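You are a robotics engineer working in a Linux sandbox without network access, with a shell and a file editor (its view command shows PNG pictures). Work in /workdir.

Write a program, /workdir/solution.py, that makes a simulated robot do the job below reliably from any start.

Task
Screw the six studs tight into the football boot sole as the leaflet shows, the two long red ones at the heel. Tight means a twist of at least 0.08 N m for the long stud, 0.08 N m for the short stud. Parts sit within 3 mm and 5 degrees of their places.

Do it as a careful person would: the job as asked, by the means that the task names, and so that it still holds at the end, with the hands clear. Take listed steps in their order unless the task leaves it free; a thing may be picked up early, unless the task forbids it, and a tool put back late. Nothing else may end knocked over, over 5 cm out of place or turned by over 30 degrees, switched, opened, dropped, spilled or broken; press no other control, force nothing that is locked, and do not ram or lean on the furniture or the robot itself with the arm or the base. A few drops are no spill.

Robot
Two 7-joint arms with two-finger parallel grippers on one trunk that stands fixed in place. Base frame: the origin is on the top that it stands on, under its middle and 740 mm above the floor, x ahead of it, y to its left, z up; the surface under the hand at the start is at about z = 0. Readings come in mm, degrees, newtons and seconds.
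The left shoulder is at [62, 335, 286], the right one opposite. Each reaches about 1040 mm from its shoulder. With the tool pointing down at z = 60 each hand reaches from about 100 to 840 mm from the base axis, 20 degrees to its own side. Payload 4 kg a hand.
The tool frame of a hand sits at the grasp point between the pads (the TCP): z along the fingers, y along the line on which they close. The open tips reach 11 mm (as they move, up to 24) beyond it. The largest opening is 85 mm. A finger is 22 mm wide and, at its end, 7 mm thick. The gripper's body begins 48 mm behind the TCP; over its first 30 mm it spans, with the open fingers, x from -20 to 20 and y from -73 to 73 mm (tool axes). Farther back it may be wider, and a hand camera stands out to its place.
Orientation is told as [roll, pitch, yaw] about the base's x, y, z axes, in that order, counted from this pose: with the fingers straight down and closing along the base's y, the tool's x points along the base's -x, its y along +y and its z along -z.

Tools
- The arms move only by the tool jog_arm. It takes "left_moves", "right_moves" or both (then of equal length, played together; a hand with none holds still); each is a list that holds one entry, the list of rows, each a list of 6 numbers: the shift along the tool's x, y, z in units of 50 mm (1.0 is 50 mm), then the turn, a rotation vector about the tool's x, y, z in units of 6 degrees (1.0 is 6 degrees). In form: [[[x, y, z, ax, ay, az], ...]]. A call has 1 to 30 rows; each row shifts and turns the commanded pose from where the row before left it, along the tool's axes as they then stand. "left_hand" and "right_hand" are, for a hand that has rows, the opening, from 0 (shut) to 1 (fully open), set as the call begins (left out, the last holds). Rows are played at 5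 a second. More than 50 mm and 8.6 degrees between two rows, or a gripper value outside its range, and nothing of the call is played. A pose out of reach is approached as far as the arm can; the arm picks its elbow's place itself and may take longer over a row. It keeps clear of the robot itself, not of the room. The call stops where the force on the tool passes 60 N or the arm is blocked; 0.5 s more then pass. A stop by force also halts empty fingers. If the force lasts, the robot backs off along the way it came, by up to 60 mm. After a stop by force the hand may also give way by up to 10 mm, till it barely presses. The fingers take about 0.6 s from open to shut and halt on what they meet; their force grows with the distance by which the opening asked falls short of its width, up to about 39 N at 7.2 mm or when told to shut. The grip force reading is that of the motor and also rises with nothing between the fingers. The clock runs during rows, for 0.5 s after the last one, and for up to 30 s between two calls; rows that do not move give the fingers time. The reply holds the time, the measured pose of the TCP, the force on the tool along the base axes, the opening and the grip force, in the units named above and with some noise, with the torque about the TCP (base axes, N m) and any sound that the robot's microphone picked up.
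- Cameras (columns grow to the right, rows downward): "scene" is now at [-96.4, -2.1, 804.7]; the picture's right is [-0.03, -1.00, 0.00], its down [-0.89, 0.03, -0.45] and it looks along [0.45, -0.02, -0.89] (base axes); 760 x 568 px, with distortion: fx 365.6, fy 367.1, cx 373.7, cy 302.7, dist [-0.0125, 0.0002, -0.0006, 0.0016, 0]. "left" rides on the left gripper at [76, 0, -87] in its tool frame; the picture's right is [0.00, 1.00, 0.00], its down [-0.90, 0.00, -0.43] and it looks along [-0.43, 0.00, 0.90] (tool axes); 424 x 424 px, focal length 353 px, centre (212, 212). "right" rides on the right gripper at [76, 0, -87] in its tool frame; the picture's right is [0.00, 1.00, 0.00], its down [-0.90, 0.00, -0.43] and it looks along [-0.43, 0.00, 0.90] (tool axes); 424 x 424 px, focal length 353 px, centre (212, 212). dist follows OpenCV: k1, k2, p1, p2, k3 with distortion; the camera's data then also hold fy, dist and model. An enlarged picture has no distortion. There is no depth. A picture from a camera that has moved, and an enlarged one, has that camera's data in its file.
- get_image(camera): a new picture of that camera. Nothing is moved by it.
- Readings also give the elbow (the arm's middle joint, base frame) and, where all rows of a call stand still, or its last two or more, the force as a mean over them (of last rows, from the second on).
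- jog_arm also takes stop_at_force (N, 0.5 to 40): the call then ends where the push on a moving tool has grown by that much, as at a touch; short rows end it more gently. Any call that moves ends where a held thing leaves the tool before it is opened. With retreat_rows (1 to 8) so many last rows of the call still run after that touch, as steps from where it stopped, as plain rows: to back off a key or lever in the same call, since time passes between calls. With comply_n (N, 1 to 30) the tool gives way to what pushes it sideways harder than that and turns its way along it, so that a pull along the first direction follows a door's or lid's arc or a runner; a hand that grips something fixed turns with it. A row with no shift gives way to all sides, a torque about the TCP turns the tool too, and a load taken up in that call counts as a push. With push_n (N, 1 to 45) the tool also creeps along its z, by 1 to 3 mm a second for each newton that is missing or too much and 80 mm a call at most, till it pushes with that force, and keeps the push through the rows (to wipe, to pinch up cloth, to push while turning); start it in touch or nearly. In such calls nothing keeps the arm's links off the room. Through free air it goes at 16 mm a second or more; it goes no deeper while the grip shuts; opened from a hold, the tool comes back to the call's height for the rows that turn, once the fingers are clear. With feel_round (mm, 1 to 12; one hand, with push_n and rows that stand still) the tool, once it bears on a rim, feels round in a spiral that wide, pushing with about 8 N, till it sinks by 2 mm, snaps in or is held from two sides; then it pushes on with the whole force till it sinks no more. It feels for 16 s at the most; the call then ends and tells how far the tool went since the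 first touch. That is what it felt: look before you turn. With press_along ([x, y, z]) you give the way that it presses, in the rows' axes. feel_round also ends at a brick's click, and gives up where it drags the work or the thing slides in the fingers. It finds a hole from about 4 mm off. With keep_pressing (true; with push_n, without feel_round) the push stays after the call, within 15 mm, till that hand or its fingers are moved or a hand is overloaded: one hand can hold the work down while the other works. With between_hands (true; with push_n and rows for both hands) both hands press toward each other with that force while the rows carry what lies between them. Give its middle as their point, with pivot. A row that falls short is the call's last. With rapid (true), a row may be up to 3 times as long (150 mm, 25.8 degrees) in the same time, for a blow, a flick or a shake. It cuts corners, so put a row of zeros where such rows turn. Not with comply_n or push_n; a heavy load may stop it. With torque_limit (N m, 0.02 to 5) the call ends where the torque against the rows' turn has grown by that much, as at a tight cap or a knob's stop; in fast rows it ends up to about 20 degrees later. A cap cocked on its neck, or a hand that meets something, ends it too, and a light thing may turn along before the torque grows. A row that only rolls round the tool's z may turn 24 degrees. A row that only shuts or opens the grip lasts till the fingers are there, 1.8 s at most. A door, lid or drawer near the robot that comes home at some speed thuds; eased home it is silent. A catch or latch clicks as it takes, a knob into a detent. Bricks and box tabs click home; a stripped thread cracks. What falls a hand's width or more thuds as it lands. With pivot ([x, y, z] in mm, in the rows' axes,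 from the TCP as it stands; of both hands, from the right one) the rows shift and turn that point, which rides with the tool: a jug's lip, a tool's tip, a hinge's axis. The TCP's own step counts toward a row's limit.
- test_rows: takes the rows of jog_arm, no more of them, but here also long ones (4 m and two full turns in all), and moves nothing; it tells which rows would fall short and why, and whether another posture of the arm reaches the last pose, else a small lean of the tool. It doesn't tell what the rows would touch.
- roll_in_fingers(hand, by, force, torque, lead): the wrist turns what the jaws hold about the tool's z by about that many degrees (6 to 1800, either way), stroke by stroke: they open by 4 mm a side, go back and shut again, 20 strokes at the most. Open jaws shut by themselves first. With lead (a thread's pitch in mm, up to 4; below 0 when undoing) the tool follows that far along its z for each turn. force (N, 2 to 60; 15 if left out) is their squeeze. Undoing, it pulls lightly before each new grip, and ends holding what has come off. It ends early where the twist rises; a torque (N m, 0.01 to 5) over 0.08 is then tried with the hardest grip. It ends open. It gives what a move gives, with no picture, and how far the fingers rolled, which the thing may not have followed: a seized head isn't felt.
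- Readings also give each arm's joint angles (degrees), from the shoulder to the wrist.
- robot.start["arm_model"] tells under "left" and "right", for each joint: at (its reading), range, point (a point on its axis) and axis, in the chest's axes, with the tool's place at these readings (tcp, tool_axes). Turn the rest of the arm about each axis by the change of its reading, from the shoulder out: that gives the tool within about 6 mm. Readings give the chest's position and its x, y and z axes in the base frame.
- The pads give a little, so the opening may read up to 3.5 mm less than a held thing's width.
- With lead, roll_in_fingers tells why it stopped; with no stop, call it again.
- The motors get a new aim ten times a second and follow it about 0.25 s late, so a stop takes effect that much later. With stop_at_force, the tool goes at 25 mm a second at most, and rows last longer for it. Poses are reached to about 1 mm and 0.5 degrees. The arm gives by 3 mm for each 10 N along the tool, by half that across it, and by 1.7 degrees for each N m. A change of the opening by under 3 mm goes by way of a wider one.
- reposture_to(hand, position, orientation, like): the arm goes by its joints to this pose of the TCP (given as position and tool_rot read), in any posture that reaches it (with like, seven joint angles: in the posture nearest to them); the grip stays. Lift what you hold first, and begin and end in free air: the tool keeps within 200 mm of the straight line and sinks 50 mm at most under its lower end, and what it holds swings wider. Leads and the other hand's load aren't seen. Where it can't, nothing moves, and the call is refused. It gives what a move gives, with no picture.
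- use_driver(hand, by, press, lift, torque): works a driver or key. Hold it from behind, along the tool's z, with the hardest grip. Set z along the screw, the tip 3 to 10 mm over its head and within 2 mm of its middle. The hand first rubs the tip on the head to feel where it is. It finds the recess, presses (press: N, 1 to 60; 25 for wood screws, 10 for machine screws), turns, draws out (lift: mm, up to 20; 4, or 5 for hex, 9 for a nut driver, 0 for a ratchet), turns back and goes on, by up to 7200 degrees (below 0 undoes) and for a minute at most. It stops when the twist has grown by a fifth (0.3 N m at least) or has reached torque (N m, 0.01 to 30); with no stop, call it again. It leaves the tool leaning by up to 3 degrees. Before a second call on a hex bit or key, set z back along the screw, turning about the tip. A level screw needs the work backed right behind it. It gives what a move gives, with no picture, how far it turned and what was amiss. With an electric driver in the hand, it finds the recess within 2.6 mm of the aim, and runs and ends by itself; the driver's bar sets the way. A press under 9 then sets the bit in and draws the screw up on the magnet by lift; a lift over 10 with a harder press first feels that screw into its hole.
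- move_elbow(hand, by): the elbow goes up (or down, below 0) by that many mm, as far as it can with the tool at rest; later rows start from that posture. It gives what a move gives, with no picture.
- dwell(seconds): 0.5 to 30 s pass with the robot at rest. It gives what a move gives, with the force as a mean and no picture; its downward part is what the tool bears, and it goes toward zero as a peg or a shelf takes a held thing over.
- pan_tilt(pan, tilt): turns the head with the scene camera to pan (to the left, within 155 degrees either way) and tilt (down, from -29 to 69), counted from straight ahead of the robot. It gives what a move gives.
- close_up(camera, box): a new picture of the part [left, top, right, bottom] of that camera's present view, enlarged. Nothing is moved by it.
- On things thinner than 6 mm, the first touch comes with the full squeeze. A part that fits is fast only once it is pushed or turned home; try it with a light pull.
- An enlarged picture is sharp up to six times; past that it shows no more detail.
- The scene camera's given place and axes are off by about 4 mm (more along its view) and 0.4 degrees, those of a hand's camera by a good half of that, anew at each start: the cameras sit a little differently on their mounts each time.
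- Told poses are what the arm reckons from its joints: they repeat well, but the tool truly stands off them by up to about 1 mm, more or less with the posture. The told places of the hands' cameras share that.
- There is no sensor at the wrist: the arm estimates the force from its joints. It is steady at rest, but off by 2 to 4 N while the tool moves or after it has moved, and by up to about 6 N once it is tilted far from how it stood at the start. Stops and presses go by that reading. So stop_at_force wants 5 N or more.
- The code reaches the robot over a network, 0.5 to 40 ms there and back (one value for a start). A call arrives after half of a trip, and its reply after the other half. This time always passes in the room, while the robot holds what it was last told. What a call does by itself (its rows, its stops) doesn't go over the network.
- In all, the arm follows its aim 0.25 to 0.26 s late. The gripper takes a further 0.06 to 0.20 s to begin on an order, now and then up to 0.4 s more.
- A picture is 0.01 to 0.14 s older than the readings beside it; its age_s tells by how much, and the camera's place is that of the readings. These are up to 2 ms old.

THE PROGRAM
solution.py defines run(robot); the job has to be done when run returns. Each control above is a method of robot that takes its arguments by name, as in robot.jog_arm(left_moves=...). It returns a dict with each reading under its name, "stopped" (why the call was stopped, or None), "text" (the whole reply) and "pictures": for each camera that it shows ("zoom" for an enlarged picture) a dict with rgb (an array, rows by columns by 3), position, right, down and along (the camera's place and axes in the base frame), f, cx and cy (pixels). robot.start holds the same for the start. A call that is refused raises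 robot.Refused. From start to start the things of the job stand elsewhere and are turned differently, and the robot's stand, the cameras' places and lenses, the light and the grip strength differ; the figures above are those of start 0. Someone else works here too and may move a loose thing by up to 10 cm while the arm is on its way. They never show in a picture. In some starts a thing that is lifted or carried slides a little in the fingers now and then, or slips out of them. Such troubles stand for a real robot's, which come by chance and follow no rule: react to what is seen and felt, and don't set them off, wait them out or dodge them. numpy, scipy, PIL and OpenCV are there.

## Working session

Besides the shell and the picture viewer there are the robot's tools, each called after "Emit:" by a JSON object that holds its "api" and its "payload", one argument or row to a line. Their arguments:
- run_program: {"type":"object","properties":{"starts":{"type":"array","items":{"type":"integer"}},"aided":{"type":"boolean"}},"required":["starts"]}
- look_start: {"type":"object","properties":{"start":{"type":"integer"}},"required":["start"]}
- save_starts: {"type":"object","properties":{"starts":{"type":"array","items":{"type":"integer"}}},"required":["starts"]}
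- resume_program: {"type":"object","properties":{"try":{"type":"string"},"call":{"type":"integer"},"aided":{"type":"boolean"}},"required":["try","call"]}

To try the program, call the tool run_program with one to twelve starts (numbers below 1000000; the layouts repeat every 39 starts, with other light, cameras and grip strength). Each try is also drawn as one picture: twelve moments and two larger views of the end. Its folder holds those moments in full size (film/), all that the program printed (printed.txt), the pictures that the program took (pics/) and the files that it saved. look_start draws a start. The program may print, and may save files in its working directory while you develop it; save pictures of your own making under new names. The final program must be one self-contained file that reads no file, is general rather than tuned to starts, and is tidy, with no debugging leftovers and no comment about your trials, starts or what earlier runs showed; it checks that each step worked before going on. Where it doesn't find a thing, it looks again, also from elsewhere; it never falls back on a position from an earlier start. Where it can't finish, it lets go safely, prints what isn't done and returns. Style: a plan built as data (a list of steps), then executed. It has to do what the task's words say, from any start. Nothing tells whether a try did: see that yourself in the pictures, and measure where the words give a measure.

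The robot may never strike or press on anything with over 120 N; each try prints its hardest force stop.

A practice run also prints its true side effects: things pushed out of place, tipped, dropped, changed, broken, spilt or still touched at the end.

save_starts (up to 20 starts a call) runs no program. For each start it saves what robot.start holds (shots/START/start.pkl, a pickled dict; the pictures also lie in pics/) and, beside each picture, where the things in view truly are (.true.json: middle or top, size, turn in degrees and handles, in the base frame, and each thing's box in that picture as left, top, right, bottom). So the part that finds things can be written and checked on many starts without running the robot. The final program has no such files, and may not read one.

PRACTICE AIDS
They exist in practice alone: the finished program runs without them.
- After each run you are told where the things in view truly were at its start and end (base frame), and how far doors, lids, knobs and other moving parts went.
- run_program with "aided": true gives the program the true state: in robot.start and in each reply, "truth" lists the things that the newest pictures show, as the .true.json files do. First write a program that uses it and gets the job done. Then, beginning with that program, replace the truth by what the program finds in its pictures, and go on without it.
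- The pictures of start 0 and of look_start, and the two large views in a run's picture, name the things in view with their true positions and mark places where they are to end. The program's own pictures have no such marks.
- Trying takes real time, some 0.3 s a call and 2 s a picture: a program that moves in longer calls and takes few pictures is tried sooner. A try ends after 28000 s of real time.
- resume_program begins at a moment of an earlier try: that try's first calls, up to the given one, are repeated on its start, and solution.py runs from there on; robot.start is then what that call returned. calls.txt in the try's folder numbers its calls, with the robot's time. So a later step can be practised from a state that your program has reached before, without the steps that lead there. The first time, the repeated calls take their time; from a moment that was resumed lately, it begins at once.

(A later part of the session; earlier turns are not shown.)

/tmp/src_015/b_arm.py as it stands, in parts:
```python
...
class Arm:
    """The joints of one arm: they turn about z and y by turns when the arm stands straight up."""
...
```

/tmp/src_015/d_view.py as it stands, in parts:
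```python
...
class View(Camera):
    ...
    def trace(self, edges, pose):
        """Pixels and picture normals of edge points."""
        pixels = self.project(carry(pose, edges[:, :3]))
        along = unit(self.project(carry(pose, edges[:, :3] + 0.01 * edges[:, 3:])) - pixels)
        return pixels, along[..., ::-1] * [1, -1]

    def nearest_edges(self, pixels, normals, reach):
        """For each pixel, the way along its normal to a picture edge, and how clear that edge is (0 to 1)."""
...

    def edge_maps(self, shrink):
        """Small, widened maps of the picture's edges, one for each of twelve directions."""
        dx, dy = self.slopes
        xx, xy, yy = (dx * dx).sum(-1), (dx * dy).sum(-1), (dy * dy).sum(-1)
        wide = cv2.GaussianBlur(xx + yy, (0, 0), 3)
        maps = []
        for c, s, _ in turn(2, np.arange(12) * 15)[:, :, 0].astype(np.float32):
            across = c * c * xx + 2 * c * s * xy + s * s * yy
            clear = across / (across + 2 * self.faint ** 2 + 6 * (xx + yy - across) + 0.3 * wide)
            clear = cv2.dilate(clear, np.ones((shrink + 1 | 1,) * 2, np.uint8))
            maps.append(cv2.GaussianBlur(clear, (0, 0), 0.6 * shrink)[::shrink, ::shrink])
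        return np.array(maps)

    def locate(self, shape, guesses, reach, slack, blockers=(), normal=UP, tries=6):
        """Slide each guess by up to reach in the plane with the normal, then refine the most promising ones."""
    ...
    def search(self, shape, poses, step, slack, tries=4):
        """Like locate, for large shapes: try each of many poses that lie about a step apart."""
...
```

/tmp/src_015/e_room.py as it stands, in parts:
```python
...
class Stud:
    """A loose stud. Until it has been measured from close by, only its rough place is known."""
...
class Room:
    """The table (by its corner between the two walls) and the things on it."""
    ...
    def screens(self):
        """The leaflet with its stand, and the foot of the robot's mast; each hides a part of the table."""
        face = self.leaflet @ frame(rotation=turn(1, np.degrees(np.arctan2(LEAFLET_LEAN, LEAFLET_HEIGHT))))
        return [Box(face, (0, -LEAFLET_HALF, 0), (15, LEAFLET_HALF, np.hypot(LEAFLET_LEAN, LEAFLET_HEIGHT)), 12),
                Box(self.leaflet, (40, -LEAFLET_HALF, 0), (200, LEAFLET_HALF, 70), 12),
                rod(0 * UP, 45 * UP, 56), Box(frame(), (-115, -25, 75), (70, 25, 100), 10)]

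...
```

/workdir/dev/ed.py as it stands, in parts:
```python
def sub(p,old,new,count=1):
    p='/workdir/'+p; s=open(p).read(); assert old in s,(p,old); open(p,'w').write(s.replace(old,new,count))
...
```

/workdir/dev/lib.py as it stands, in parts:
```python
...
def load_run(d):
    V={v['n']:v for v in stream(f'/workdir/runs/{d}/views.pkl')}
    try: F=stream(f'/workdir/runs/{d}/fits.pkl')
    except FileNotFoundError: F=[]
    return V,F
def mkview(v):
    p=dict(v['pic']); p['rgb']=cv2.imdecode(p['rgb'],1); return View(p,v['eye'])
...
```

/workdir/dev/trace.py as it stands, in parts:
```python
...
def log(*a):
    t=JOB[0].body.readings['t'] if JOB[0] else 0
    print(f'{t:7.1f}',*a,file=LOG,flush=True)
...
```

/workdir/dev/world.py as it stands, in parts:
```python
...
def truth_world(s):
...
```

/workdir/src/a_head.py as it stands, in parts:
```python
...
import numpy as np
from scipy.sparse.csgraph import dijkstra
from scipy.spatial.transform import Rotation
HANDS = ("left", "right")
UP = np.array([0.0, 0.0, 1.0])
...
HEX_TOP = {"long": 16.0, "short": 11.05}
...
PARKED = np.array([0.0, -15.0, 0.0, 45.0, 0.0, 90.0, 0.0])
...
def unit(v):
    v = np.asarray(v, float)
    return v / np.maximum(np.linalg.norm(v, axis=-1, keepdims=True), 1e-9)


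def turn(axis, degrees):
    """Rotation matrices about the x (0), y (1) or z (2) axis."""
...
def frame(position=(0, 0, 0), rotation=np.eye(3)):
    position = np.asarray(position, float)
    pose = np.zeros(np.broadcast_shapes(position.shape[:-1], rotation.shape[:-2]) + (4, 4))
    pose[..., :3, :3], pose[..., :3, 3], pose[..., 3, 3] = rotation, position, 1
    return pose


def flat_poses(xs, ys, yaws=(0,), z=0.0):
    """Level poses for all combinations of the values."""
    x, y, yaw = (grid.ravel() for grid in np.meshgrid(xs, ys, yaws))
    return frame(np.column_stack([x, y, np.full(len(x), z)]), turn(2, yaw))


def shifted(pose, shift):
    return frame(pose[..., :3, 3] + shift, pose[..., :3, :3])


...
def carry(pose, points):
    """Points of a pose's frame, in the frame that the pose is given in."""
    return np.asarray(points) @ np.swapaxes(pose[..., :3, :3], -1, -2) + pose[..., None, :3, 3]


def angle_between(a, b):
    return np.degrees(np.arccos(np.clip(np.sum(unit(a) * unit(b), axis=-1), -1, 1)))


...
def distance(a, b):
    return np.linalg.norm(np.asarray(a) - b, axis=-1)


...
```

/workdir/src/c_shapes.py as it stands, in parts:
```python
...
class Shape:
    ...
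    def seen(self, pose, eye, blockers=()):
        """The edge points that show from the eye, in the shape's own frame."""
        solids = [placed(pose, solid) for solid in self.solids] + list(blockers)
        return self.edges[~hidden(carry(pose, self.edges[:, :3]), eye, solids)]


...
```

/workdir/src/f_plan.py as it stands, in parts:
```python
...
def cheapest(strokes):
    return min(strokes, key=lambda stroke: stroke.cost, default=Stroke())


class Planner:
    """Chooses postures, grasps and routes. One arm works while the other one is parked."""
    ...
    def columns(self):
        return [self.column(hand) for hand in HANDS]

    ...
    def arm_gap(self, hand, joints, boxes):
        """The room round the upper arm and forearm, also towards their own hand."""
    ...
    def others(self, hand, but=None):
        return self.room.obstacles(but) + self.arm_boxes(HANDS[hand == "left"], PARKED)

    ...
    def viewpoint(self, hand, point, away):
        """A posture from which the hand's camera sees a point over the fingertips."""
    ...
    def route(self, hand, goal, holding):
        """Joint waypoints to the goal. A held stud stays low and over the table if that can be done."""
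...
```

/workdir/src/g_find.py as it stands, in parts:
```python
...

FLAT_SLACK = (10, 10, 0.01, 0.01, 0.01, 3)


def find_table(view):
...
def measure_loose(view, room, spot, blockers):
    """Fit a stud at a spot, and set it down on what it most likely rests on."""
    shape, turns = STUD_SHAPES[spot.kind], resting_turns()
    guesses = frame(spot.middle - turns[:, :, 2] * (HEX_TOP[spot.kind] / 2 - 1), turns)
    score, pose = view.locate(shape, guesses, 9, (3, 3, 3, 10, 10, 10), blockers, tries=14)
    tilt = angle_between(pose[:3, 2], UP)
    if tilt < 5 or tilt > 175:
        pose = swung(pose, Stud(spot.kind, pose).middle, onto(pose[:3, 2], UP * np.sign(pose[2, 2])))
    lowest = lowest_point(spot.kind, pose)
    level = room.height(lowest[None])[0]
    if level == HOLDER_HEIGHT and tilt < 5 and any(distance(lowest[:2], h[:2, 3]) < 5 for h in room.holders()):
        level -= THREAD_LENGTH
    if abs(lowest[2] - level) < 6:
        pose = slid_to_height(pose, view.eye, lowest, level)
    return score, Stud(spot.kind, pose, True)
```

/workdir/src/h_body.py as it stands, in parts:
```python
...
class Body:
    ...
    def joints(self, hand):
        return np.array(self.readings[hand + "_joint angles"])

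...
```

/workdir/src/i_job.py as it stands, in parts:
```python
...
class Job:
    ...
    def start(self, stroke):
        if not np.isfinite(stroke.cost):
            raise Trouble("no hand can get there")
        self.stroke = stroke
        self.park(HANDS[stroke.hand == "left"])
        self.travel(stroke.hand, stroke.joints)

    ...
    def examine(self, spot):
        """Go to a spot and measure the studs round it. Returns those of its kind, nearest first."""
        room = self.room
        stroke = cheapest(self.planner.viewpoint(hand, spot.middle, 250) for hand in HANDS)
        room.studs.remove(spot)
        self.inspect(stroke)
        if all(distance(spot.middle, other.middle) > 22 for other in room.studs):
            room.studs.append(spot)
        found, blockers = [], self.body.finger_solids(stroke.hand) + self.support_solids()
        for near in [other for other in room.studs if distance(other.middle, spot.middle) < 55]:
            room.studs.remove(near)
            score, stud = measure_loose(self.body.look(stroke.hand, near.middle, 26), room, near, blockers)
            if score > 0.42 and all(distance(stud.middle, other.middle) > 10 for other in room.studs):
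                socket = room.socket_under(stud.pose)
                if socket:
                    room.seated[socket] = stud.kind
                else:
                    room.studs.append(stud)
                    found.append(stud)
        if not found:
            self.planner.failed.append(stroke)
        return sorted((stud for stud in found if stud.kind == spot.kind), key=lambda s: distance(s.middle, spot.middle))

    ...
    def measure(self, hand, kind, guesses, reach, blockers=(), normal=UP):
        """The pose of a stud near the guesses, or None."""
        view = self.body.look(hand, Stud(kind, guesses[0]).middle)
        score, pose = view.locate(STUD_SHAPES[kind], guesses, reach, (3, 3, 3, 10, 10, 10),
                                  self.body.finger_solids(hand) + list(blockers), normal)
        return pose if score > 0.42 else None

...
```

```bash
cd /workdir && python3 - <<'E'
exec(open('dev/ed.py').read())
sub('src/a_head.py',"from scipy.sparse.csgraph","from scipy.linalg import eigh\nfrom scipy.sparse.csgraph")
sub('src/d_view.py','''    def edge_maps(self, shrink):''','''    def least_support(self, shape, pose, blockers):
        """Like the score of refine, but for the worst direction, so that a bundle of parallel lines does not pass."""
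        pixels, normals = self.trace(shape.seen(pose, self.eye, blockers), pose)
        if len(pixels) < 20:
            return 0.0
        gaps, clear = self.nearest_edges(pixels, normals, 2.0)
        shown = normals.T * clear * np.exp(-(gaps / 1.3) ** 2)
        return eigh(shown @ normals, normals.T @ normals + np.eye(2))[0][0]

    def edge_maps(self, shrink):''')
sub('src/g_find.py','''    score, pose = view.locate(shape, guesses, 9, (3, 3, 3, 10, 10, 10), blockers, tries=14)
''','''    _, pose = view.locate(shape, guesses, 9, STUD_SLACK, blockers, tries=14)
    sight = unit(pose[:3, 3] - view.eye)
    guesses = [shifted(pose, depth * sight) @ frame(rotation=turn(2, spin))
               for depth in (0, -6, 6) for spin in range(0, 60, 10)]
    _, pose = view.locate(shape, guesses, 2, STUD_SLACK, blockers, tries=len(guesses))
    score = view.least_support(shape, pose, blockers)
''')
sub('src/g_find.py','''FLAT_SLACK = (10, 10, 0.01, 0.01, 0.01, 3)
''','''FLAT_SLACK = (10, 10, 0.01, 0.01, 0.01, 3)
STUD_SLACK = (3, 3, 3, 10, 10, 10)
''')
sub('src/i_job.py','''guesses, reach, (3, 3, 3, 10, 10, 10),''','''guesses, reach, STUD_SLACK,''')
sub('src/i_job.py','''if score > 0.42 and all(distance(stud.middle''','''if score > 0.3 and all(distance(stud.middle''')
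E
cat > /tmp/t8.py <<'E'
exec(open('/workdir/dev/lib.py').read())
rows=[];ims=[]
for d in sorted(glob.glob('/workdir/runs/01[457]_start*')):
    V,F=load_run(d.split('/')[-1])
    for n,name,sc,pose,g,a,k in F:
        if name in HEX_TOP and k.get('tries')==14 and V[n]['truth'] and sc>.3:
            def err(pose):
                c=carry(pose,[[0,0,(HEX_TOP[name]-2.5)/2]])[0]
                return min([distance(c,t['centre']) for t in V[n]['truth'] if t['name'].startswith(name)]+[999])
            dd=err(pose)
            if dd<8 and sc>.7 and n%4: continue
            v=mkview(V[n]); R=Room(**{**V[n]['room'],'studs':[]})
            spot=Stud(name,frame(Stud(name,g).middle-UP*(HEX_TOP[name]/2-1)))
            t0=time.time(); s,st=measure_loose(v,R,spot,a[2])
            rows.append((dd<8,d.split('/')[-1],n,name,round(sc,2),round(s,2),round(dd,1),round(err(st.pose),1),round(angle_between(pose[:3,2],st.pose[:3,2])),round(time.time()-t0,1)))
T=[r[1:] for r in rows if r[0]]; Fa=[r[1:] for r in rows if not r[0]]
print(len(T),np.mean([r[5] for r in T]),np.mean([r[6] for r in T]))
for r in sorted(T,key=lambda r:r[4])[:10]: print(*r)
print(); 
for r in sorted(T,key=lambda r:-r[6])[:6]: print(*r)
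print(len(Fa))
for r in sorted(Fa,key=lambda r:-r[4])[:6]: print(*r)
E
time python3 /tmp/t8.py
```

```text
81 1.1901234567901235 0.9320987654320986
015_start2 45 long 0.41 0.37 3.5 1.2 0 1.1
017_start1 57 long 0.56 0.47 1.6 0.8 0 1.0
015_start37 85 short 0.55 0.5 1.0 0.3 0 1.0
015_start1 26 long 0.6 0.54 1.1 0.7 0 1.1
015_start1 33 long 0.6 0.54 1.0 1.0 1 1.1
015_start1 10 long 0.61 0.55 1.3 1.0 0 1.2
015_start15 16 long 0.67 0.55 1.3 1.4 1 1.1
015_start15 23 long 0.63 0.56 1.1 0.9 0 1.0
017_start1 10 long 0.61 0.56 1.3 0.9 0 1.1
015_start24 62 short 0.65 0.57 0.9 0.9 0 1.0

015_start7 40 long 0.75 0.71 2.1 2.1 0 1.3
015_start7 88 long 0.8 0.74 2.1 2.1 0 1.2
017_start6 21 long 0.69 0.66 2.0 1.9 0 1.2
015_start7 34 long 0.61 0.64 1.9 1.8 1 1.2
015_start6 28 short 0.76 0.75 1.6 1.6 1 1.1
015_start12 64 short 0.77 0.75 1.5 1.5 0 1.0
60
017_start1 160 short 0.36 0.23 311.1 310.1 0 1.1
017_start1 392 short 0.36 0.15 783.3 780.8 0 1.0
017_start1 539 short 0.37 0.15 308.2 309.5 0 1.0
017_start1 279 short 0.34 0.14 739.1 739.6 0 1.1
017_start1 412 short 0.46 0.14 302.0 301.6 0 0.9
017_start1 269 short 0.36 0.13 479.8 476.9 0 1.0
real	2m35.055s
user	2m31.613s
sys	0m0.419s
```

```bash
cd /workdir && grep -n -B22 -A3 'wandered' runs/017_start6/log.txt | cut -c1-230 | head -90; grep -c wandered runs/017_start*/log.txt
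```

```text
372- 1040.2    view 55 short 0.69 [252.56  80.75  62.8 ] tilt 0.3 az 124 x 35.2 d [-0.01 -0.15  2.3 ] 0.1s
373- 1040.2 >> tighten short middle
374- 1040.2    stroke left 1.0 swing 180
375- 1041.8    jog_ r [243.9  84.7 131.9] tilt 15.2 F [-0.1, 1.5, -1.8] w 26.0 
376- 1045.2    repo r [496.5 -42.  480.5] tilt 28.7 F [-1.0, 1.7, -2.2] w 26.0  dq 3 q [ 43.   9.   8.  72.   5.  71. -53.]
377- 1048.6    repo r [ 375.8 -329.4  810.1] tilt 59.8 F [-3.9, -1.0, -0.5] w 26.0  dq 1 q [  0. -15.   0.  44.  -0.  91.   0.]
378- 1051.3    repo l [483.5 110.3 452.6] tilt 29.6 F [2.6, 1.4, 1.6] w 25.6  dq 9 q [ 29.   2.   6.  86.  -7.  64. -18.]
379- 1054.1    repo l [251.9  81.2 129.4] tilt 0.2 F [3.4, -1.8, 1.4] w 26.0  dq 0 q [ 76.  18.  30. 126. -14.  39. -36.]
380- 1055.5    jog_ l [253.1  80.6 118.2] tilt 0.3 F [2.2, -1.3, 1.9] w 25.6 
381- 1055.5    view 56 short 0.62 [253.37  80.74  62.58] tilt 0.6 az -155 x 34.7 d [ 0.8  -0.02  2.08] 0.1s
382- 1055.5    stroke left 0.8 swing 180
383- 1056.8    jog_ l [253.2  80.4 130.1] tilt 0.3 F [1.7, -0.1, 0.6] w 26.0 
384- 1058.9    repo l [253.2  80.7 129.5] tilt 0.1 F [2.0, 1.8, 2.3] w 26.0  dq 2 q [ 74.  18.  28. 126. -13.  39. -12.]
385- 1060.2    jog_ l [253.7  80.8 119. ] tilt 0.1 F [1.5, 0.4, 1.8] w 25.6 
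386- 1062.1    jog_ l [253.   81.5  98.2] tilt 0.4 F [2.4, 2.1, 2.5] w 25.6 
387- 1063.4    jog_ l [253.   80.   90.8] tilt 0.1 F [1.6, 1.4, 3.0] w 25.6 
388- 1072.7    roll l [251.9  81.3  90.4] tilt 0.2 F [1.3, -0.1, 3.2] w 22.8  fingers rolled: 180.0 strokes: 2 q [ 19.  30. -44. 127.  36.  35. 116.]
389- 1078.4    jog_ l [253.3  80.7  90.6] tilt 0.3 F [2.4, 1.6, 1.7] w 22.8  q [ 56.  23.   6. 128.  -4.  30. -23.]
390- 1087.4    roll l [253.   80.7  90.1] tilt 0.3 F [3.4, 0.8, 0.6] w 22.8  fingers rolled: 180.0 strokes: 2 q [ 14.  33. -52. 127.  44.  39. 107.]
391- 1093.1    jog_ l [253.5  80.7  90.1] tilt 0.4 F [2.7, 1.0, 1.2] w 22.8  q [ 49.  23.  -3. 128.   2.  29. -28.]
392- 1102.3    roll l [253.   80.8  89.9] tilt 0.2 F [1.6, 1.6, 1.8] w 22.8  fingers rolled: 180.0 strokes: 2 q [ 12.  36. -56. 127.  46.  42. 105.]
393- 1108.0    jog_ l [253.   80.7  89.8] tilt 0.2 F [0.6, 0.4, 0.8] w 22.8  q [ 47.  23.  -6. 128.   4.  29. -31.]
394: 1108.0 !! the left elbow has wandered
395- 1108.0 >> recover
396- 1109.3    jog_ l [253.   80.7  89.8] tilt 0.2 F [0.7, 0.3, 1.0] w 26.0 
397- 1110.9    jog_ l [253.5  81.  130.6] tilt 0.2 F [3.0, -1.0, 3.1] w 26.0 
--
489- 1341.3    jog_ l [203.1  41.1 117.2] tilt 44.6 F [1.6, -1.4, 1.8] w 25.6 
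490- 1341.3    view 71 short 0.70 [193.83  39.59  63.22] tilt 0.5 az 135 x 33.3 d [ 0.   -0.23  2.72] 0.1s
491- 1341.3 >> tighten short toe
492- 1341.3    stroke left 1.0 swing 180
493- 1342.7    jog_ l [203.3  41.2 130.5] tilt 44.6 F [1.3, 0.3, 0.8] w 25.6 
494- 1346.6    repo l [ 291.1 -204.   189.5] tilt 47.3 F [1.9, 0.0, 1.8] w 25.6  dq 4 q [ 58.  29.   9. 114.  85. -34. -28.]
495- 1350.5    repo l [ 308.2 -107.3  180.8] tilt 34.9 F [4.4, 1.9, 1.5] w 25.6  dq 2 q [ 79.  19.  18. 124.  24.   4. -39.]
496- 1353.0    repo l [193.1  39.9 129.6] tilt 0.2 F [3.9, 0.1, 2.7] w 25.6  dq 3 q [ 87.  18.  27. 126. -13.  39. -51.]
497- 1354.3    jog_ l [194.2  40.  118.3] tilt 0.4 F [3.0, 0.4, 1.5] w 25.6 
498- 1354.3    view 72 short 0.64 [193.52  40.19  63.26] tilt 0.3 az -132 x 32.7 d [-0.31  0.6   2.76] 0.1s
499- 1354.3    stroke left 0.8 swing 180
500- 1355.6    jog_ l [194.3  40.  130. ] tilt 0.3 F [1.9, -1.4, 1.6] w 25.6 
501- 1357.8    repo l [193.3  40.7 129.6] tilt 0.1 F [0.8, -0.2, 1.4] w 25.6  dq 1 q [ 88.  18.  29. 126. -14.  39. -22.]
502- 1359.2    jog_ l [193.8  40.1 119.1] tilt 0.1 F [0.9, -1.1, 1.7] w 25.6 
503- 1361.1    jog_ l [193.7  40.6  99.5] tilt 0.1 F [3.6, -0.1, 1.1] w 25.6 
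504- 1362.6    jog_ l [193.5  40.1  91.6] tilt 0.4 F [3.5, 0.8, 1.6] w 25.6 
505- 1371.8    roll l [193.3  39.7  91.1] tilt 0.2 F [2.3, -0.1, 1.2] w 22.8  fingers rolled: 180.0 strokes: 2 q [ 33.  30. -44. 126.  36.  37. 104.]
506- 1377.5    jog_ l [193.3  39.9  90.9] tilt 0.4 F [3.0, -0.2, 1.5] w 22.8  q [ 70.  23.   7. 127.  -5.  30. -32.]
507- 1386.5    roll l [193.5  39.8  90.4] tilt 0.3 F [3.0, 0.1, 1.6] w 22.8  fingers rolled: 180.0 strokes: 2 q [ 28.  34. -51. 126.  42.  40.  98.]
508- 1392.2    jog_ l [194.1  40.   91.1] tilt 0.3 F [3.3, 1.2, 2.0] w 22.8  q [ 63.  23.  -2. 127.   1.  30. -38.]
509- 1401.2    roll l [192.8  40.2  90.4] tilt 0.3 F [2.8, 1.2, 2.1] w 22.8  fingers rolled: 180.0 strokes: 2 q [ 25.  35. -56. 126.  46.  41.  94.]
510- 1406.9    jog_ l [193.8  40.7  90.5] tilt 0.2 F [3.4, -0.3, 0.4] w 22.8  q [ 60.  23.  -6. 127.   4.  30. -42.]
511: 1406.9 !! the left elbow has wandered
512- 1406.9 >> recover
513- 1408.2    jog_ l [193.7  40.8  90.5] tilt 0.2 F [3.1, -0.4, 0.5] w 26.0 
514- 1409.7    jog_ l [194.4  40.2 129.5] tilt 0.2 F [1.6, 0.1, -0.5] w 26.0 
--
628- 1743.0    stroke left 0.8 swing 180
629- 1744.4    jog_ l [255.7  26.6 131.3] tilt 30.5 F [1.9, -1.2, 1.2] w 26.0 
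630- 1746.3    repo l [294.9  54.3 145.2] tilt 17.9 F [0.6, -1.5, 3.1] w 26.0  dq 0 q [ 57.  31.  21. 103. -19.  66. -31.]
631- 1748.2    repo l [250.4  27.1 129.5] tilt 0.2 F [3.1, 1.8, 0.7] w 26.0  dq 1 q [ 80.  23.  29. 119. -16.  43. -40.]
632- 1749.6    jog_ l [250.6  28.6 118.7] tilt 0.2 F [2.1, 0.0, 1.6] w 26.0 
633- 1749.6    view 90 short 0.61 [250.83  27.06  62.81] tilt 0.6 az -152 x 35.5 d [ 0.26 -0.55  2.31] 0.1s
634- 1749.6    stroke left 0.8 swing 180
635- 1751.0    jog_ l [250.5  28.7 129.4] tilt 0.2 F [1.5, 0.9, 1.3] w 26.0 
636- 1753.0    repo l [250.5  27.  129.5] tilt 0.2 F [2.2, 2.2, 1.2] w 26.0  dq 0 q [ 81.  23.  30. 119. -16.  42. -16.]
637- 1754.3    jog_ l [250.9  27.3 119. ] tilt 0.3 F [1.2, 2.1, 2.0] w 26.0 
638- 1756.2    jog_ l [250.7  26.9  99.1] tilt 0.5 F [1.6, 1.3, 1.3] w 26.0 
639- 1757.8    jog_ l [251.1  27.1  90.6] tilt 0.2 F [0.6, -0.1, 2.0] w 26.0 
640- 1767.0    roll l [250.1  27.   90. ] tilt 0.1 F [3.6, 1.0, 1.5] w 22.8  fingers rolled: 180.0 strokes: 2 q [ 27.  34. -43. 120.  36.  40. 111.]
641- 1772.7    jog_ l [251.8  27.2  90.6] tilt 0.2 F [1.3, 0.1, 1.3] w 22.8  q [ 63.  26.   7. 121.  -6.  33. -26.]
642- 1781.7    roll l [250.4  27.3  90.1] tilt 0.3 F [2.0, 0.8, 1.5] w 22.8  fingers rolled: 180.0 strokes: 2 q [ 23.  37. -50. 119.  42.  43. 106.]
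643- 1787.4    jog_ l [250.4  27.4  90.5] tilt 0.3 F [1.4, -1.2, 2.2] w 22.8  q [ 57.  26.  -0. 121.   0.  33. -33.]
644- 1796.7    roll l [251.3  26.6  89.7] tilt 0.3 F [1.4, 0.0, 2.9] w 22.8  fingers rolled: 180.0 strokes: 2 q [ 21.  38. -53. 120.  45.  45. 102.]
645- 1802.4    jog_ l [250.5  26.8  89.8] tilt 0.4 F [1.7, 0.3, 0.6] w 22.8  q [ 54.  27.  -4. 120.   4.  34. -37.]
646- 1811.6    roll l [251.   27.   89.4] tilt 0.2 F [1.7, 0.4, 2.4] w 22.8  fingers rolled: 180.0 strokes: 2 q [ 20.  39. -54. 119.  46.  46. 102.]
647- 1817.3    jog_ l [250.5  27.   89.5] tilt 0.2 F [1.7, 0.6, 2.5] w 22.8  q [ 54.  27.  -5. 120.   4.  33. -36.]
648- 1826.3    roll l [251.   26.9  89.3] tilt 0.1 F [2.4, 1.3, 1.1] w 22.8  fingers rolled: 180.0 strokes: 2 q [ 20.  39. -54. 119.  46.  46. 101.]
649- 1832.0    jog_ l [250.5  26.2  89.2] tilt 0.6 F [3.3, -0.3, 1.4] w 22.8  q [ 53.  27.  -5. 121.   3.  33. -36.]
650: 1832.0 !! the left elbow has wandered
651- 1832.0 >> recover
652- 1833.3    jog_ l [250.5  26.2  89.2] tilt 0.6 F [3.0, -0.3, 1.1] w 26.0 
653- 1834.8    jog_ l [251.1  26.4 129.2] tilt 0.5 F [2.5, -0.2, 1.9] w 26.0 
runs/017_start1/log.txt:1
runs/017_start15/log.txt:1
runs/017_start33/log.txt:1
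runs/017_start6/log.txt:3
```

```bash
cd /workdir && cat dev/world.py | head -60; cat > /tmp/t9.py <<'E'
exec(open('/workdir/dev/lib.py').read())
import re
for d in sorted(glob.glob('/workdir/runs/01[3-7]_start*')):
    L=open(d+'/log.txt').read().split('\n')
    if not any('roll' in l for l in L): continue
    V,F=load_run(d.split('/')[-1]); s=int(d.split('start')[-1])
    st=pickle.load(open(f'/workdir/shots/{s%39}/start.pkl','rb'))
    arms={h:Arm(st['arm_model'][h],np.array(st['chest position'])) for h in HANDS}
    v=V[max(V)]; R=Room(**{**v['room'],'studs':[]}); P=Planner(arms,R,lambda h:PARKED)
    out=[]
    for l in L:
        if '>> tighten' in l: out.append([])
        m=re.search(r' roll ([lr]) .* q \[(.*)\]',l)
        if m:
            h={'l':'left','r':'right'}[m[1]]; q=np.array(m[2].split(),float)
            out[-1].append(int(P.arm_gap(h,q,P.others(h))))
    print(d[-12:],[(o[0],min(o),len(o)) for o in out if o])
E
python3 /tmp/t9.py
```

```text
exec(open('/workdir/dev/lib.py').read())
def truth_things(s):
    T=json.load(open(f'/workdir/shots/{s}/pics/000_scene.true.json'))['things']
    for h in HANDS:
        for t in json.load(open(f'/workdir/shots/{s}/pics/000_{h}.true.json'))['things']:
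            if not any(t['name']==u['name'] and t['centre']==u['centre'] for u in T): T.append(t)
    return T
def truth_stud(t,rng):
    kind=t['name'].split()[0]; R=turn(2,rng.uniform(0,360))@turn(1,t['tilt'])@turn(2,90) if t['tilt'] else turn(2,t['yaw'])
    P=frame(t['centre'],R)@frame([0,0,-(HEX_TOP[kind]+3-5.5)/2])
    pts=carry(P,np.vstack([STUD_SHAPES[kind].edges[:,:3],[[0,0,-5.5],[0,0,HEX_TOP[kind]+3]]])); z=pts[:,2].min(); lv=np.array([0,9,15.5]); P[2,3]+=lv[np.abs(lv-z).argmin()]-z
    return Stud(kind,P,True)
def truth_world(s):
    v,_=start_view(s); T=truth_things(s); rng=np.random.default_rng(s); room=Room()
    room.corner=v.search(TABLE_SHAPE,flat_poses(np.arange(560,900,10),np.arange(400,860,10)),10,[10,10,.1,.1,.1,1])[1][:3,3]; X,Y,_=room.corner
    room.leaflet=v.search(LEAFLET_SHAPE,flat_poses(np.arange(X-400,X-120,12),np.arange(Y-1000,Y-190,14),np.arange(-15,16,3)),14,[10,10,.1,.1,.1,3])[1]
    for t in T:
        if t['name']=='boot sole': room.sole=frame([*t['centre'][:2],0],turn(2,t['yaw']))
        if 'board' in t['name']: room.boards.append(frame([*t['centre'][:2],0],turn(2,t['yaw']+90)))
        if t['name'].endswith('stud'): room.studs.append(truth_stud(t,rng))
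    d=pickle.load(open(f'/workdir/shots/{s}/start.pkl','rb'))
    arms={h:Arm(d['arm_model'][h],np.array(d['chest position'])) for h in HANDS}; J={h:PARKED for h in HANDS}
    return room,Planner(arms,room,lambda h:J[h]),J,d
s/013_start0 []
s/013_start5 []
s/013_start8 []
/014_start35 []
s/014_start5 []
s/014_start8 []Traceback (most recent call last):
  File "/tmp/t9.py", line 4, in <module>
    L=open(d+'/log.txt').read().split('\n')
      ~~~~^^^^^^^^^^^^^^
FileNotFoundError: [Errno 2] No such file or directory: '/workdir/runs/016_start26/log.txt'
```

```bash
cd /workdir && sed -i 's/01\[3-7\]_start/017_start/' /tmp/t9.py && python3 /tmp/t9.py; grep -n 'free way' -B8 runs/017_start1/log.txt | cut -c1-200 | head -50
```

```text
s/017_start1 [(140, 140, 12), (140, 140, 1), (140, 140, 13), (93, 86, 13), (94, 89, 13), (89, 87, 13)]
/017_start15 [(102, 102, 13), (111, 111, 12), (92, 92, 1), (140, 140, 13), (140, 140, 13), (140, 140, 13), (73, 66, 13)]
/017_start33 [(140, 140, 13), (135, 134, 13), (140, 140, 13), (140, 140, 13), (140, 140, 5), (140, 140, 8), (140, 140, 13)]
s/017_start6 [(95, 89, 13), (111, 106, 13), (103, 100, 20), (140, 140, 3), (140, 140, 10), (140, 140, 3), (140, 140, 16), (140, 140, 5), (140, 140, 12)]
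1113- 2152.3 >> inspect
1114- 2152.3    stroke right 1.0 swing 0.0
1115- 2159.0    repo l [376.4 329.  809.6] tilt 59.9 F [-0.6, 3.4, 1.3] w 25.7  dq 0 q [  0. -15.   0.  45.  -0.  90.   0.]
1116- 2164.5    repo r [ 136.2 -485.9  516.6] tilt 20.9 F [1.8, -1.6, 2.2] w 25.7  dq 0 q [-96. -24. -30.  84.   7. 107. -63.]
1117- 2167.5    repo r [ -96.2 -401.1  214.7] tilt 29.1 F [2.9, -0.7, 0.5] w 25.7  dq 5 q [-135.   10.    5.  122.    9.   75. -107.]
1118- 2168.5    view 197 spots []
1119- 2168.5 >> inspect
1120- 2168.5    stroke right 1.1 swing 0.0
1121: 2168.5 !! the right arm has no free way
--
1547- 2635.0    stroke right 0.8 swing 0.0
1548- 2640.2    repo r [-409.1 -311.2  226.6] tilt 40.7 F [0.5, -0.5, 2.6] w 25.7  dq 4 q [138.  13. -33. 128. -69.  10.  86.]
1549- 2644.0    repo r [-114.1 -390.3  215.6] tilt 29.9 F [0.3, -1.4, -0.7] w 25.7  dq 4 q [130.  15. -50. 123.  -8.  70. 143.]
1550- 2645.0    view 296 spots []
1551- 2645.0 >> inspect
1552- 2645.0    stroke left 1.0 swing 0.0
1553- 2649.8    repo r [ 27.4 -99.9 452.9] tilt 23.8 F [2.1, -1.0, -0.3] w 25.7  dq 1 q [ 87. -27.   2. 103. -10.  82.  99.]
1554- 2655.4    repo r [ 376.  -328.3  809.4] tilt 60.0 F [-0.7, -0.3, -1.5] w 25.7  dq 1 q [  1. -15.   0.  45.   1.  90.   0.]
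1555: 2655.4 !! the left arm has no free way
--
1815- 2952.7 >> inspect
1816- 2952.7    stroke left 1.7 swing 0.0
1817- 2955.1    repo l [525.7 276.4 164.9] tilt 0.1 F [-3.2, 0.7, 0.2] w 25.7  dq 3 q [  5.  30.  -3.  94.   2.  56. 132.]
1818- 2956.1    view 355 spots []
1819- 2956.1    view 356 short 0.35 [527.7  263.37  12.92] tilt 101.2 az 177 x -67.1 d  0.7s
1820- 2956.1    loose [528.34 263.8    9.84] tilt 101.2 az 177 x -67.1
1821- 2956.1 >> inspect
1822- 2956.1    stroke left 0.8 swing 0.0
1823: 2956.1 !! the left arm has no free way
--
2577- 3842.3    stroke left 2.4 swing 0.0
2578- 3847.0    repo l [490.3 184.9 175.9] tilt 31.0 F [-0.4, 0.6, 0.3] w 25.7  dq 2 q [ -9.  18. -23. 126. -32.  11. -45.]
2579- 3851.0    repo l [477.9 485.7 142.4] tilt 29.0 F [-1.8, 2.5, -0.7] w 25.7  dq 3 q [-44.  26. -42. 128. -97. -31.  18.]
2580- 3852.0    view 527 spots []
2581- 3852.0    view 528 short 0.24 [536.34 548.8   10.81] tilt 67.9 az 0 x 3.6 d  0.6s
2582- 3852.0    loose [537.26 548.94   8.8 ] tilt 67.9 az 0 x 3.6
2583- 3852.0 >> inspect
2584- 3852.0    stroke left 1.0 swing 0.0
2585: 3852.0 !! the left arm has no free way
```

```bash
cd /workdir && python3 - <<'E'
import re
L=open('runs/017_start6/log.txt').read().split('\n')
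k=[i for i,l in enumerate(L) if '>> tighten' in l]
for l in L[k[2]-22:k[2]+62]:
    if 'jog_' in l and 'q [' in l: continue
    print(re.sub(r'fingers rolled','fr',l)[:190])
E
grep -B6 -m1 wandered runs/017_start1/log.txt | cut -c1-200;  grep -B6 -m1 wandered runs/017_start15/log.txt | cut -c1-200
```

```text
  592.9    jog_ r [194.7 312.   34.2] tilt 10.1 F [0.0, 4.3, -1.9] w 14.8 
  594.4    jog_ r [194.5 311.9  76.6] tilt 10.2 F [0.3, 3.2, -1.2] w 14.8 
  594.4    view 34 short 0.57 [190.28 312.27  48.1 ] tilt 0.1 az 153 x 55.7 d [0.3  0.35 0.04] 0.1s
  594.4    load [ 0.88 -0.11 28.8 ] slant -10.3 side 0.1
  594.4 >> set_in middle 1
  594.4    stroke right 1.1 swing 35.0
  596.4    jog_ r [194.5 312.4 130.7] tilt 10.2 F [-0.3, 4.3, -2.3] w 14.8 
  599.4    repo r [202.8  95.3 131.5] tilt 10.2 F [0.5, 3.2, -3.0] w 14.8  dq 1 q [ 66.  35.  -1.  93.  -6.  60. -35.]
  600.8    jog_ r [202.8  95.5 118.7] tilt 10.3 F [0.3, 2.9, -1.7] w 14.8 
  600.8    view 35 short 0.72 [199.06  93.4   90.25] tilt 0.2 az 107 x 90.1 d [-0.01  0.01  0.04] 0.1s
  600.8    load [ 0.87 -0.13 28.76] slant -10.2 side -0.0
  600.8    view 36 socket 0.87 [198.59  93.49  57.7 ] tilt 0.0 az 134 x 0.0 d [-0.23 -0.2  -0.3 ] 0.0s
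  600.8    view 37 is_socket True middle 1 [0.19 0.22 0.7  0.22 0.18 0.21]
  602.9    jog_ r [201.8  94.9 103.4] tilt 10.3 F [0.5, 3.4, -1.5] w 14.8 
  604.4    jog_ r [203.   96.4  94.8] tilt 10.6 F [0.6, 2.9, -1.9] w 14.8 
  604.4    view 38 short 0.75 [198.99  94.3   66.43] tilt 0.4 az -27 x 89.9 d [-0.07 -0.06  0.05] 0.1s
  604.4    load [ 0.77 -0.11 28.72] slant -10.4 side 0.2
  606.1    jog_ r [202.   95.4  91.3] tilt 10.2 F [0.8, 2.7, 1.5] w 14.8 
  608.6    jog_ r [202.8  92.9  91. ] tilt 10.4 F [-3.5, 0.1, 4.5] w 14.8 
  610.7    jog_ r [202.9  92.9  91. ] tilt 10.4 F [0.0, 3.8, -1.7] w 26.0 
  612.0    jog_ r [203.6  93.7 117.4] tilt 10.4 F [-0.2, 4.4, -4.1] w 26.0 
  612.0    view 39 short 0.73 [198.84  93.31  62.88] tilt 0.4 az -176 x 55.1 d [ 0.16 -0.22  2.38] 0.1s
  612.0 >> tighten short middle
  612.0    stroke right 1.0 swing 180
  613.5    jog_ r [203.5  93.2 131.3] tilt 10.4 F [-2.7, 4.6, -2.2] w 26.0 
  617.0    repo r [192.9 142.4 169. ] tilt 5.9 F [-0.4, 2.8, -2.9] w 26.0  dq 1 q [ 57.  33. -22.  92.   8.  55.  -4.]
  619.4    repo r [199.5  92.3 129.5] tilt 0.1 F [-0.8, 3.8, -3.4] w 26.0  dq 0 q [ 52.  34. -30. 101.  21.  51.  29.]
  620.7    jog_ r [198.3  93.3 118.6] tilt 0.4 F [-1.2, 2.7, -1.1] w 26.0 
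  620.7    view 40 short 0.72 [198.44  93.58  62.82] tilt 0.5 az -87 x 54.9 d [-0.4   0.27  2.32] 0.1s
  620.7    stroke right 0.9 swing 180
  622.1    jog_ r [197.9  93.9 130.1] tilt 0.4 F [-0.8, 1.9, -1.4] w 26.0 
  623.1    repo r [198.9  93.2 129.3] tilt 0.2 F [1.0, 2.5, -2.8] w 26.0  dq 0 q [ 52.  34. -30. 101.  21.  51.  24.]
  624.5    jog_ r [197.4  93.  118.9] tilt 0.4 F [-1.3, 3.6, -1.0] w 26.0 
  626.4    jog_ r [198.9  93.9  99.4] tilt 0.2 F [-0.4, 2.2, -2.7] w 26.0 
  627.9    jog_ r [198.3  93.8  90.9] tilt 0.2 F [-0.2, 2.6, -0.6] w 26.0 
  637.5    roll r [198.6  92.5  90.3] tilt 0.1 F [0.0, 4.0, -1.8] w 22.8  fr: 180.0 strokes: 2 q [  86.   35.   22.  105.  -18.   43. -120.]
  652.4    roll r [198.5  92.9  89.9] tilt 0.2 F [-1.3, 4.5, -2.5] w 22.8  fr: 180.0 strokes: 2 q [  86.   35.   22.  105.  -18.   43. -120.]
  667.1    roll r [198.4  93.2  89.6] tilt 0.4 F [0.7, 2.0, -1.6] w 22.8  fr: 180.0 strokes: 2 q [  86.   35.   21.  105.  -18.   44. -120.]
  682.1    roll r [198.3  93.2  89.6] tilt 0.3 F [-1.4, 2.9, -1.6] w 22.8  fr: 180.0 strokes: 2 q [  86.   35.   21.  105.  -17.   43. -121.]
  697.0    roll r [198.4  93.4  89.1] tilt 0.1 F [-1.6, 2.9, -3.5] w 22.8  fr: 180.0 strokes: 2 q [  86.   35.   21.  105.  -18.   43. -121.]
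  712.3    roll r [198.3  93.4  88.7] tilt 0.2 F [-0.4, 3.6, -1.1] w 22.8  fr: 180.0 strokes: 2 q [  86.   35.   21.  105.  -18.   44. -121.]
  727.0    roll r [198.4  93.1  88.1] tilt 0.2 F [0.3, 2.0, -1.7] w 22.8  fr: 180.0 strokes: 2 q [  86.   35.   21.  105.  -18.   43. -121.]
  742.0    roll r [198.2  93.3  88.1] tilt 0.1 F [0.6, 1.7, -1.5] w 22.8  fr: 180.0 strokes: 2 q [  86.   35.   21.  105.  -18.   43. -121.]
  756.9    roll r [198.2  93.4  87.8] tilt 0.1 F [-1.4, 2.3, -0.8] w 22.8  fr: 180.0 strokes: 2 q [  86.   35.   21.  105.  -18.   43. -121.]
  771.9    roll r [198.2  92.8  87.3] tilt 0.1 F [-2.2, 2.2, -1.5] w 22.8  fr: 180.0 strokes: 2 q [  86.   35.   21.  105.  -18.   43. -120.]
  786.9    roll r [198.7  92.9  87.2] tilt 0.2 F [-0.4, 2.4, -1.6] w 22.8  fr: 180.0 strokes: 2 q [  86.   35.   21.  105.  -18.   43. -121.]
  808.4    roll r [198.   93.3  85.2] tilt 0.4 F [-1.7, 2.6, -1.2] w 22.8 the twist at the wrist rose to the torque asked for fr: 143.0 strokes: 3 stopped: the twist at the wrist rose to the
  810.9    jog_ r [198.2  93.6  86.3] tilt 0.2 F [-0.2, 3.3, -2.9] w 22.8 
  831.8    roll r [197.9  93.2  85.9] tilt 0.1 F [-1.4, 1.0, -2.5] w 22.8 the twist at the wrist rose to the torque asked for fr: 58.0 strokes: 4 stopped: the twist at the wrist rose to the 
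  834.3    jog_ r [198.8  93.6  85.9] tilt 0.2 F [1.0, 2.8, -1.4] w 22.8 
  855.2    roll r [197.5  93.   85.9] tilt 0.1 F [-0.4, 3.0, -4.1] w 23.2 the twist at the wrist rose to the torque asked for fr: 58.0 strokes: 4 stopped: the twist at the wrist rose to the 
  857.7    jog_ r [198.7  93.7  85.9] tilt 0.2 F [-0.8, 1.9, -2.4] w 23.2 
  873.8    roll r [197.9  93.   85.5] tilt 0.3 F [0.3, 2.9, -1.6] w 24.0 the twist at the wrist rose to the torque asked for fr: 77.0 strokes: 2 stopped: the twist at the wrist rose to the t
  876.3    jog_ r [198.7  94.   85.8] tilt 0.2 F [0.7, 2.1, -1.1] w 24.0 
  886.2    roll r [197.2  93.4  85.5] tilt 0.2 F [1.2, 2.4, -1.6] w 22.8  fr: 153.0 strokes: 2 q [  86.   36.   21.  105.  -18.   43. -121.]
  903.5    roll r [198.1  93.2  85.6] tilt 0.1 F [-0.4, 4.9, -2.1] w 26.0 the twist at the wrist rose to the torque asked for fr: 22.0 strokes: 2 stopped: the twist at the wrist rose to the 
  904.9    jog_ r [198.1  93.2  85.6] tilt 0.1 F [0.1, 5.2, -2.0] w 26.0 
  914.4    roll r [198.4  92.7  85.2] tilt 0.4 F [-0.1, 2.0, -1.7] w 23.6  fr: 152.0 strokes: 2 q [  86.   35.   21.  105.  -18.   43. -120.]
  932.0    roll r [198.  93.  85.] tilt 0.4 F [-0.5, 3.1, -1.8] w 26.0 the twist at the wrist rose to the torque asked for fr: 22.0 strokes: 2 stopped: the twist at the wrist rose to the tor
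  933.3    jog_ r [198.  93.  85.] tilt 0.4 F [-0.1, 3.4, -1.6] w 26.0 
  944.4    roll r [198.2  92.9  85.9] tilt 0.4 F [-0.8, 2.6, -2.8] w 23.2 the twist at the wrist rose to the torque asked for fr: 1.0 strokes: 2 stopped: the twist at the wrist rose to the t
  945.7    jog_ r [198.2  92.9  85.9] tilt 0.4 F [-0.8, 3.2, -2.4] w 26.0 
  947.0    jog_ r [197.9  93.  113.9] tilt 0.4 F [-0.2, 2.0, -2.0] w 26.0 
  947.0    view 41 short 0.62 [198.48  93.55  58.21] tilt 0.3 az -147 x 30.3 d [ 0.04 -0.03 -2.29] 0.1s
  947.0 >> seat short middle
  947.0 >> inspect
  947.0    stroke right 0.6 swing 0.0
  948.6    jog_ r [198.5  92.6 130.1] tilt 0.4 F [0.5, 1.5, -2.7] w 26.0 
  951.1    repo r [ 289.9 -117.   174.1] tilt 0.1 F [0.2, 3.2, -1.5] w 26.0  dq 2 q [ 41.  12.  -2. 121.   1.  47.  -3.]
  952.1    view 42 boards [(0.6, array([ 282.41, -197.26]), np.float64(-17.2))]
  952.1    view 42 spots [('short', 133, -277, 10), ('short', 302, -117, 19)]
  369.8    roll l [346.2 126.3  87.2] tilt 0.1 F [-1.5, -0.2, -0.5] w 22.3  fingers rolled: 180.0 strokes: 2 q [ -1.  38. -52. 121.  44.  43. 108.]
  375.5    jog_ l [345.9 126.4  87.4] tilt 0.2 F [-1.0, 0.5, -0.7] w 22.3  q [ 34.  26.  -2. 122.   2.  32. -30.]
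  384.5    roll l [346.  126.5  86.9] tilt 0.2 F [-2.2, 0.6, -0.8] w 22.8  fingers rolled: 180.0 strokes: 2 q [ -1.  38. -52. 120.  44.  44. 107.]
  390.2    jog_ l [345.8 126.8  87. ] tilt 0.2 F [-2.1, 0.7, 0.2] w 22.3  q [ 33.  26.  -2. 122.   2.  32. -30.]
  406.3    roll l [345.8 126.7  86.4] tilt 0.2 F [-1.1, 0.3, -0.8] w 22.8 the twist at the wrist rose to the torque asked for fingers rolled: 143.0 strokes: 3 stopped: the twist at the wrist rose to t
  408.8    jog_ l [345.7 126.5  86.5] tilt 0.1 F [-2.0, -0.4, -0.7] w 22.8 
  408.8 !! the left elbow has wandered
  513.0    roll l [150.4 -83.9  85.6] tilt 0.1 F [0.5, 1.4, -0.8] w 22.8  fingers rolled: 180.0 strokes: 2 q [ 40.  50. -62. 107.  53.  58. 128.]
  518.7    jog_ l [150.7 -83.4  87.1] tilt 0.1 F [0.5, 0.5, -1.3] w 22.8  q [ 66.  34. -16. 108.  13.  40. -16.]
  527.9    roll l [150.6 -84.1  86.7] tilt 0.2 F [0.2, 0.3, -0.6] w 22.8  fingers rolled: 180.0 strokes: 2 q [ 40.  50. -62. 107.  53.  58. 128.]
  533.6    jog_ l [150.3 -84.4  85.4] tilt 0.2 F [1.2, 0.7, -0.9] w 22.8  q [ 67.  34. -16. 108.  13.  40. -16.]
  549.7    roll l [150.  -83.7  84.8] tilt 0.3 F [1.5, 1.2, -1.8] w 22.8 the twist at the wrist rose to the torque asked for fingers rolled: 143.0 strokes: 3 stopped: the twist at the wrist rose to th
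  552.2    jog_ l [151.  -83.8  85.3] tilt 0.0 F [1.3, 0.7, -0.5] w 22.8 
  552.2 !! the left elbow has wandered
```

```bash
cd /workdir && python3 - <<'E'
import re,glob
for f in sorted(glob.glob('runs/017_start*/log.txt')):
    print(f)
    out=[]
    for l in open(f):
        if '>> tighten' in l: out.append([l.split()[-2]])
        m=re.search(r'roll (.) \[.*?([\d.]+) *\] tilt.* w ([\d.]+) (the twist)?.*rolled: ([\d.]+) strokes: (\d+)',l)
        if m: out[-1].append(f"{m[5][:-2]}{'T' if m[4] else ''}/{m[6]}"+('' if float(m[3])<23 else f'w{m[3]}')) ; out[-1][0]=out[-1][0].split(':')[0]+':'+m[1]
    for o in out: print('  ',' '.join(o).replace('180/2','.'))
E
sed -n 1,200p runs/017_start6/calls.txt | grep -m3 roll; grep -m2 'twist' runs/017_start6/log.txt | cut -c100-500
```

```text
runs/017_start1/log.txt
   long:l . . . . . . . . . . . 143T/3
   long:l 1T/2
   long:l . . . . . . . . . . . 143T/3 0T/2
   short:r . . . . . . . . . . . 143T/3 1T/2
   short:r . . . . . . . . . . . 143T/3 0T/2
   short:r . . . . . . . . . . . 144T/3 0T/2
runs/017_start15/log.txt
   long:r . . . . . . . . . . . 143T/3 1T/2
   long:l . . . . . . . . . . . 143T/3
   long:l 2T/2
   short:r . . . . . . . . . . . 143T/3 2T/2
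   short:r . . . . . . . . . . . 143T/3 0T/2
   short:r . . . . . . . . . . . 142T/3 1T/2
   short:l . . . . . . . . . . . 143T/3 1T/2
runs/017_start33/log.txt
   long:l . . . . . . . . . . . 144T/3 1T/2
   long:r . . . . . . . . . . . 143T/3 0T/2
   short:l . . . . . . . . . . . 143T/3 1T/2
   short:l . . . . . . . . . . . 142T/3 2T/2
   short:l . . . . .
   short:l . . . . . . 143T/3 1T/2
   short:l . . . . . . . . . . . 143T/3 2T/2
runs/017_start6/log.txt
   long:r . . . . . . . . . . . 144T/3 1T/2
   long:r . . . . . . . . . . . 143T/3 1T/2
   short:r . . . . . . . . . . . 143T/3 58T/4 58T/4w23.2 77T/2w24.0 153/2 22T/2w26.0 152/2w23.6 22T/2w26.0 1T/2w23.2
   short:l . . .
   short:l . . . . . . . . 143T/3 2T/2w23.2
   short:l . . .
   short:l . . . . . . . . 144T/3 152/2 22T/2w26.0 151/2w23.6 22T/2w26.0 152/2w23.6 22T/2w26.0 1T/2w23.2
   short:l . . . . .
   short:l . . . . . . 143T/3w23.2 58T/4 151/2 22T/2w26.0 58T/4 1T/2w23.2
56 100.1 s roll_in_fingers
58 115.1 s roll_in_fingers
60 129.8 s roll_in_fingers
e to the torque asked for fingers rolled: 144.0 strokes: 3 stopped: the twist at the wrist rose to the torque asked for q [ 71.  49.  -1.  74.   1.  58. -54.]
se to the torque asked for fingers rolled: 1.0 strokes: 2 stopped: the twist at the wrist rose to the torque asked for q [ 64.  50. -16.  73.  14.  59.  -4.]
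```

```bash
cd /workdir && cat > /tmp/t10.py <<'E'
exec(open('/workdir/dev/world.py').read())
bad=0;n=0;inf=0;big=0
for s in map(int,sys.argv[1:]):
    room,P,J,d=truth_world(s); rng=np.random.default_rng(s)
    places = flat_poses(np.arange(-30, room.corner[0] - 40, 50), room.corner[1] - np.arange(50, 1170, 50))[:, :3, 3]
    places = places[gaps(places + 30 * UP, room.screens() + P.columns(), 20) > 15]
    for pl in places[rng.permutation(len(places))[:40]]:
        st=cheapest(P.viewpoint(h,pl,rng.choice([250,340])) for h in HANDS); n+=1
        if not np.isfinite(st.cost): inf+=1; continue
        big+=abs(st.joints[0])>110
        for h in HANDS:
            if h!=st.hand: J[h]=PARKED
        t0=time.time()
        try: r=P.route(st.hand,st.joints,False); J[st.hand]=st.joints
        except Trouble: bad+=1; print(s,pl.round(),st.hand,J[st.hand].round(),st.joints.round(),round(st.cost,1),round(time.time()-t0,1))
print(n,'bad',bad,'inf',inf,'big',big)
E
time python3 /tmp/t10.py 1 11 23 7 26
```

```text
1 [-30. 290.   0.] left [ 12.   8.   0. 126. -44.  32.  83.] [ 146.   39.  -60.  126. -149.  -70.  -29.] 1.6 7.2
1 [420. 590.   0.] left [134.  32. -45. 125.  14.  61. 150.] [  -4.   23.    0.  128. -123.  -35.   54.] 1.5 7.0
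1 [ 120. -160.    0.] left [134.  32. -45. 125.  14.  61. 150.] [ 53.  13.   0. 120. -42.  43.  97.] 0.8 6.2
1 [ 20. 590.   0.] left [ 36.  32.   0.  89.  29.  38. -56.] [-135.   24.   15.  128.  145.  -56.  -23.] 1.7 7.7
1 [-30. 490.   0.] left [  0. -15.   0.  45.   0.  90.   0.] [-133.   29.   45.  128.  147.  -66.    3.] 1.7 6.5
11 [  20. -444.    0.] right [  0. -15.   0.  45.   0.  90.   0.] [-83.  18.   0. 130.   7.  57. -82.] 1.7 5.7
11 [ 20. -94.   0.] right [ 27.  22.   0. 109.   0.  48.  -7.] [ 138.   24.  -15.  129. -146.  -55.   21.] 1.4 7.6
11 [-30. 356.   0.] left [  0. -15.   0.  45.   0.  90.   0.] [108.  24. -60. 118.   6.  76. 147.] 1.0 6.5
7 [ -30. -407.    0.] right [  0. -15.   0.  45.   0.  90.   0.] [146.  31. -45. 127.   8.  57. 143.] 1.6 6.9
200 bad 9 inf 0 big 10
real	2m13.016s
user	2m37.102s
sys	0m0.364s
```

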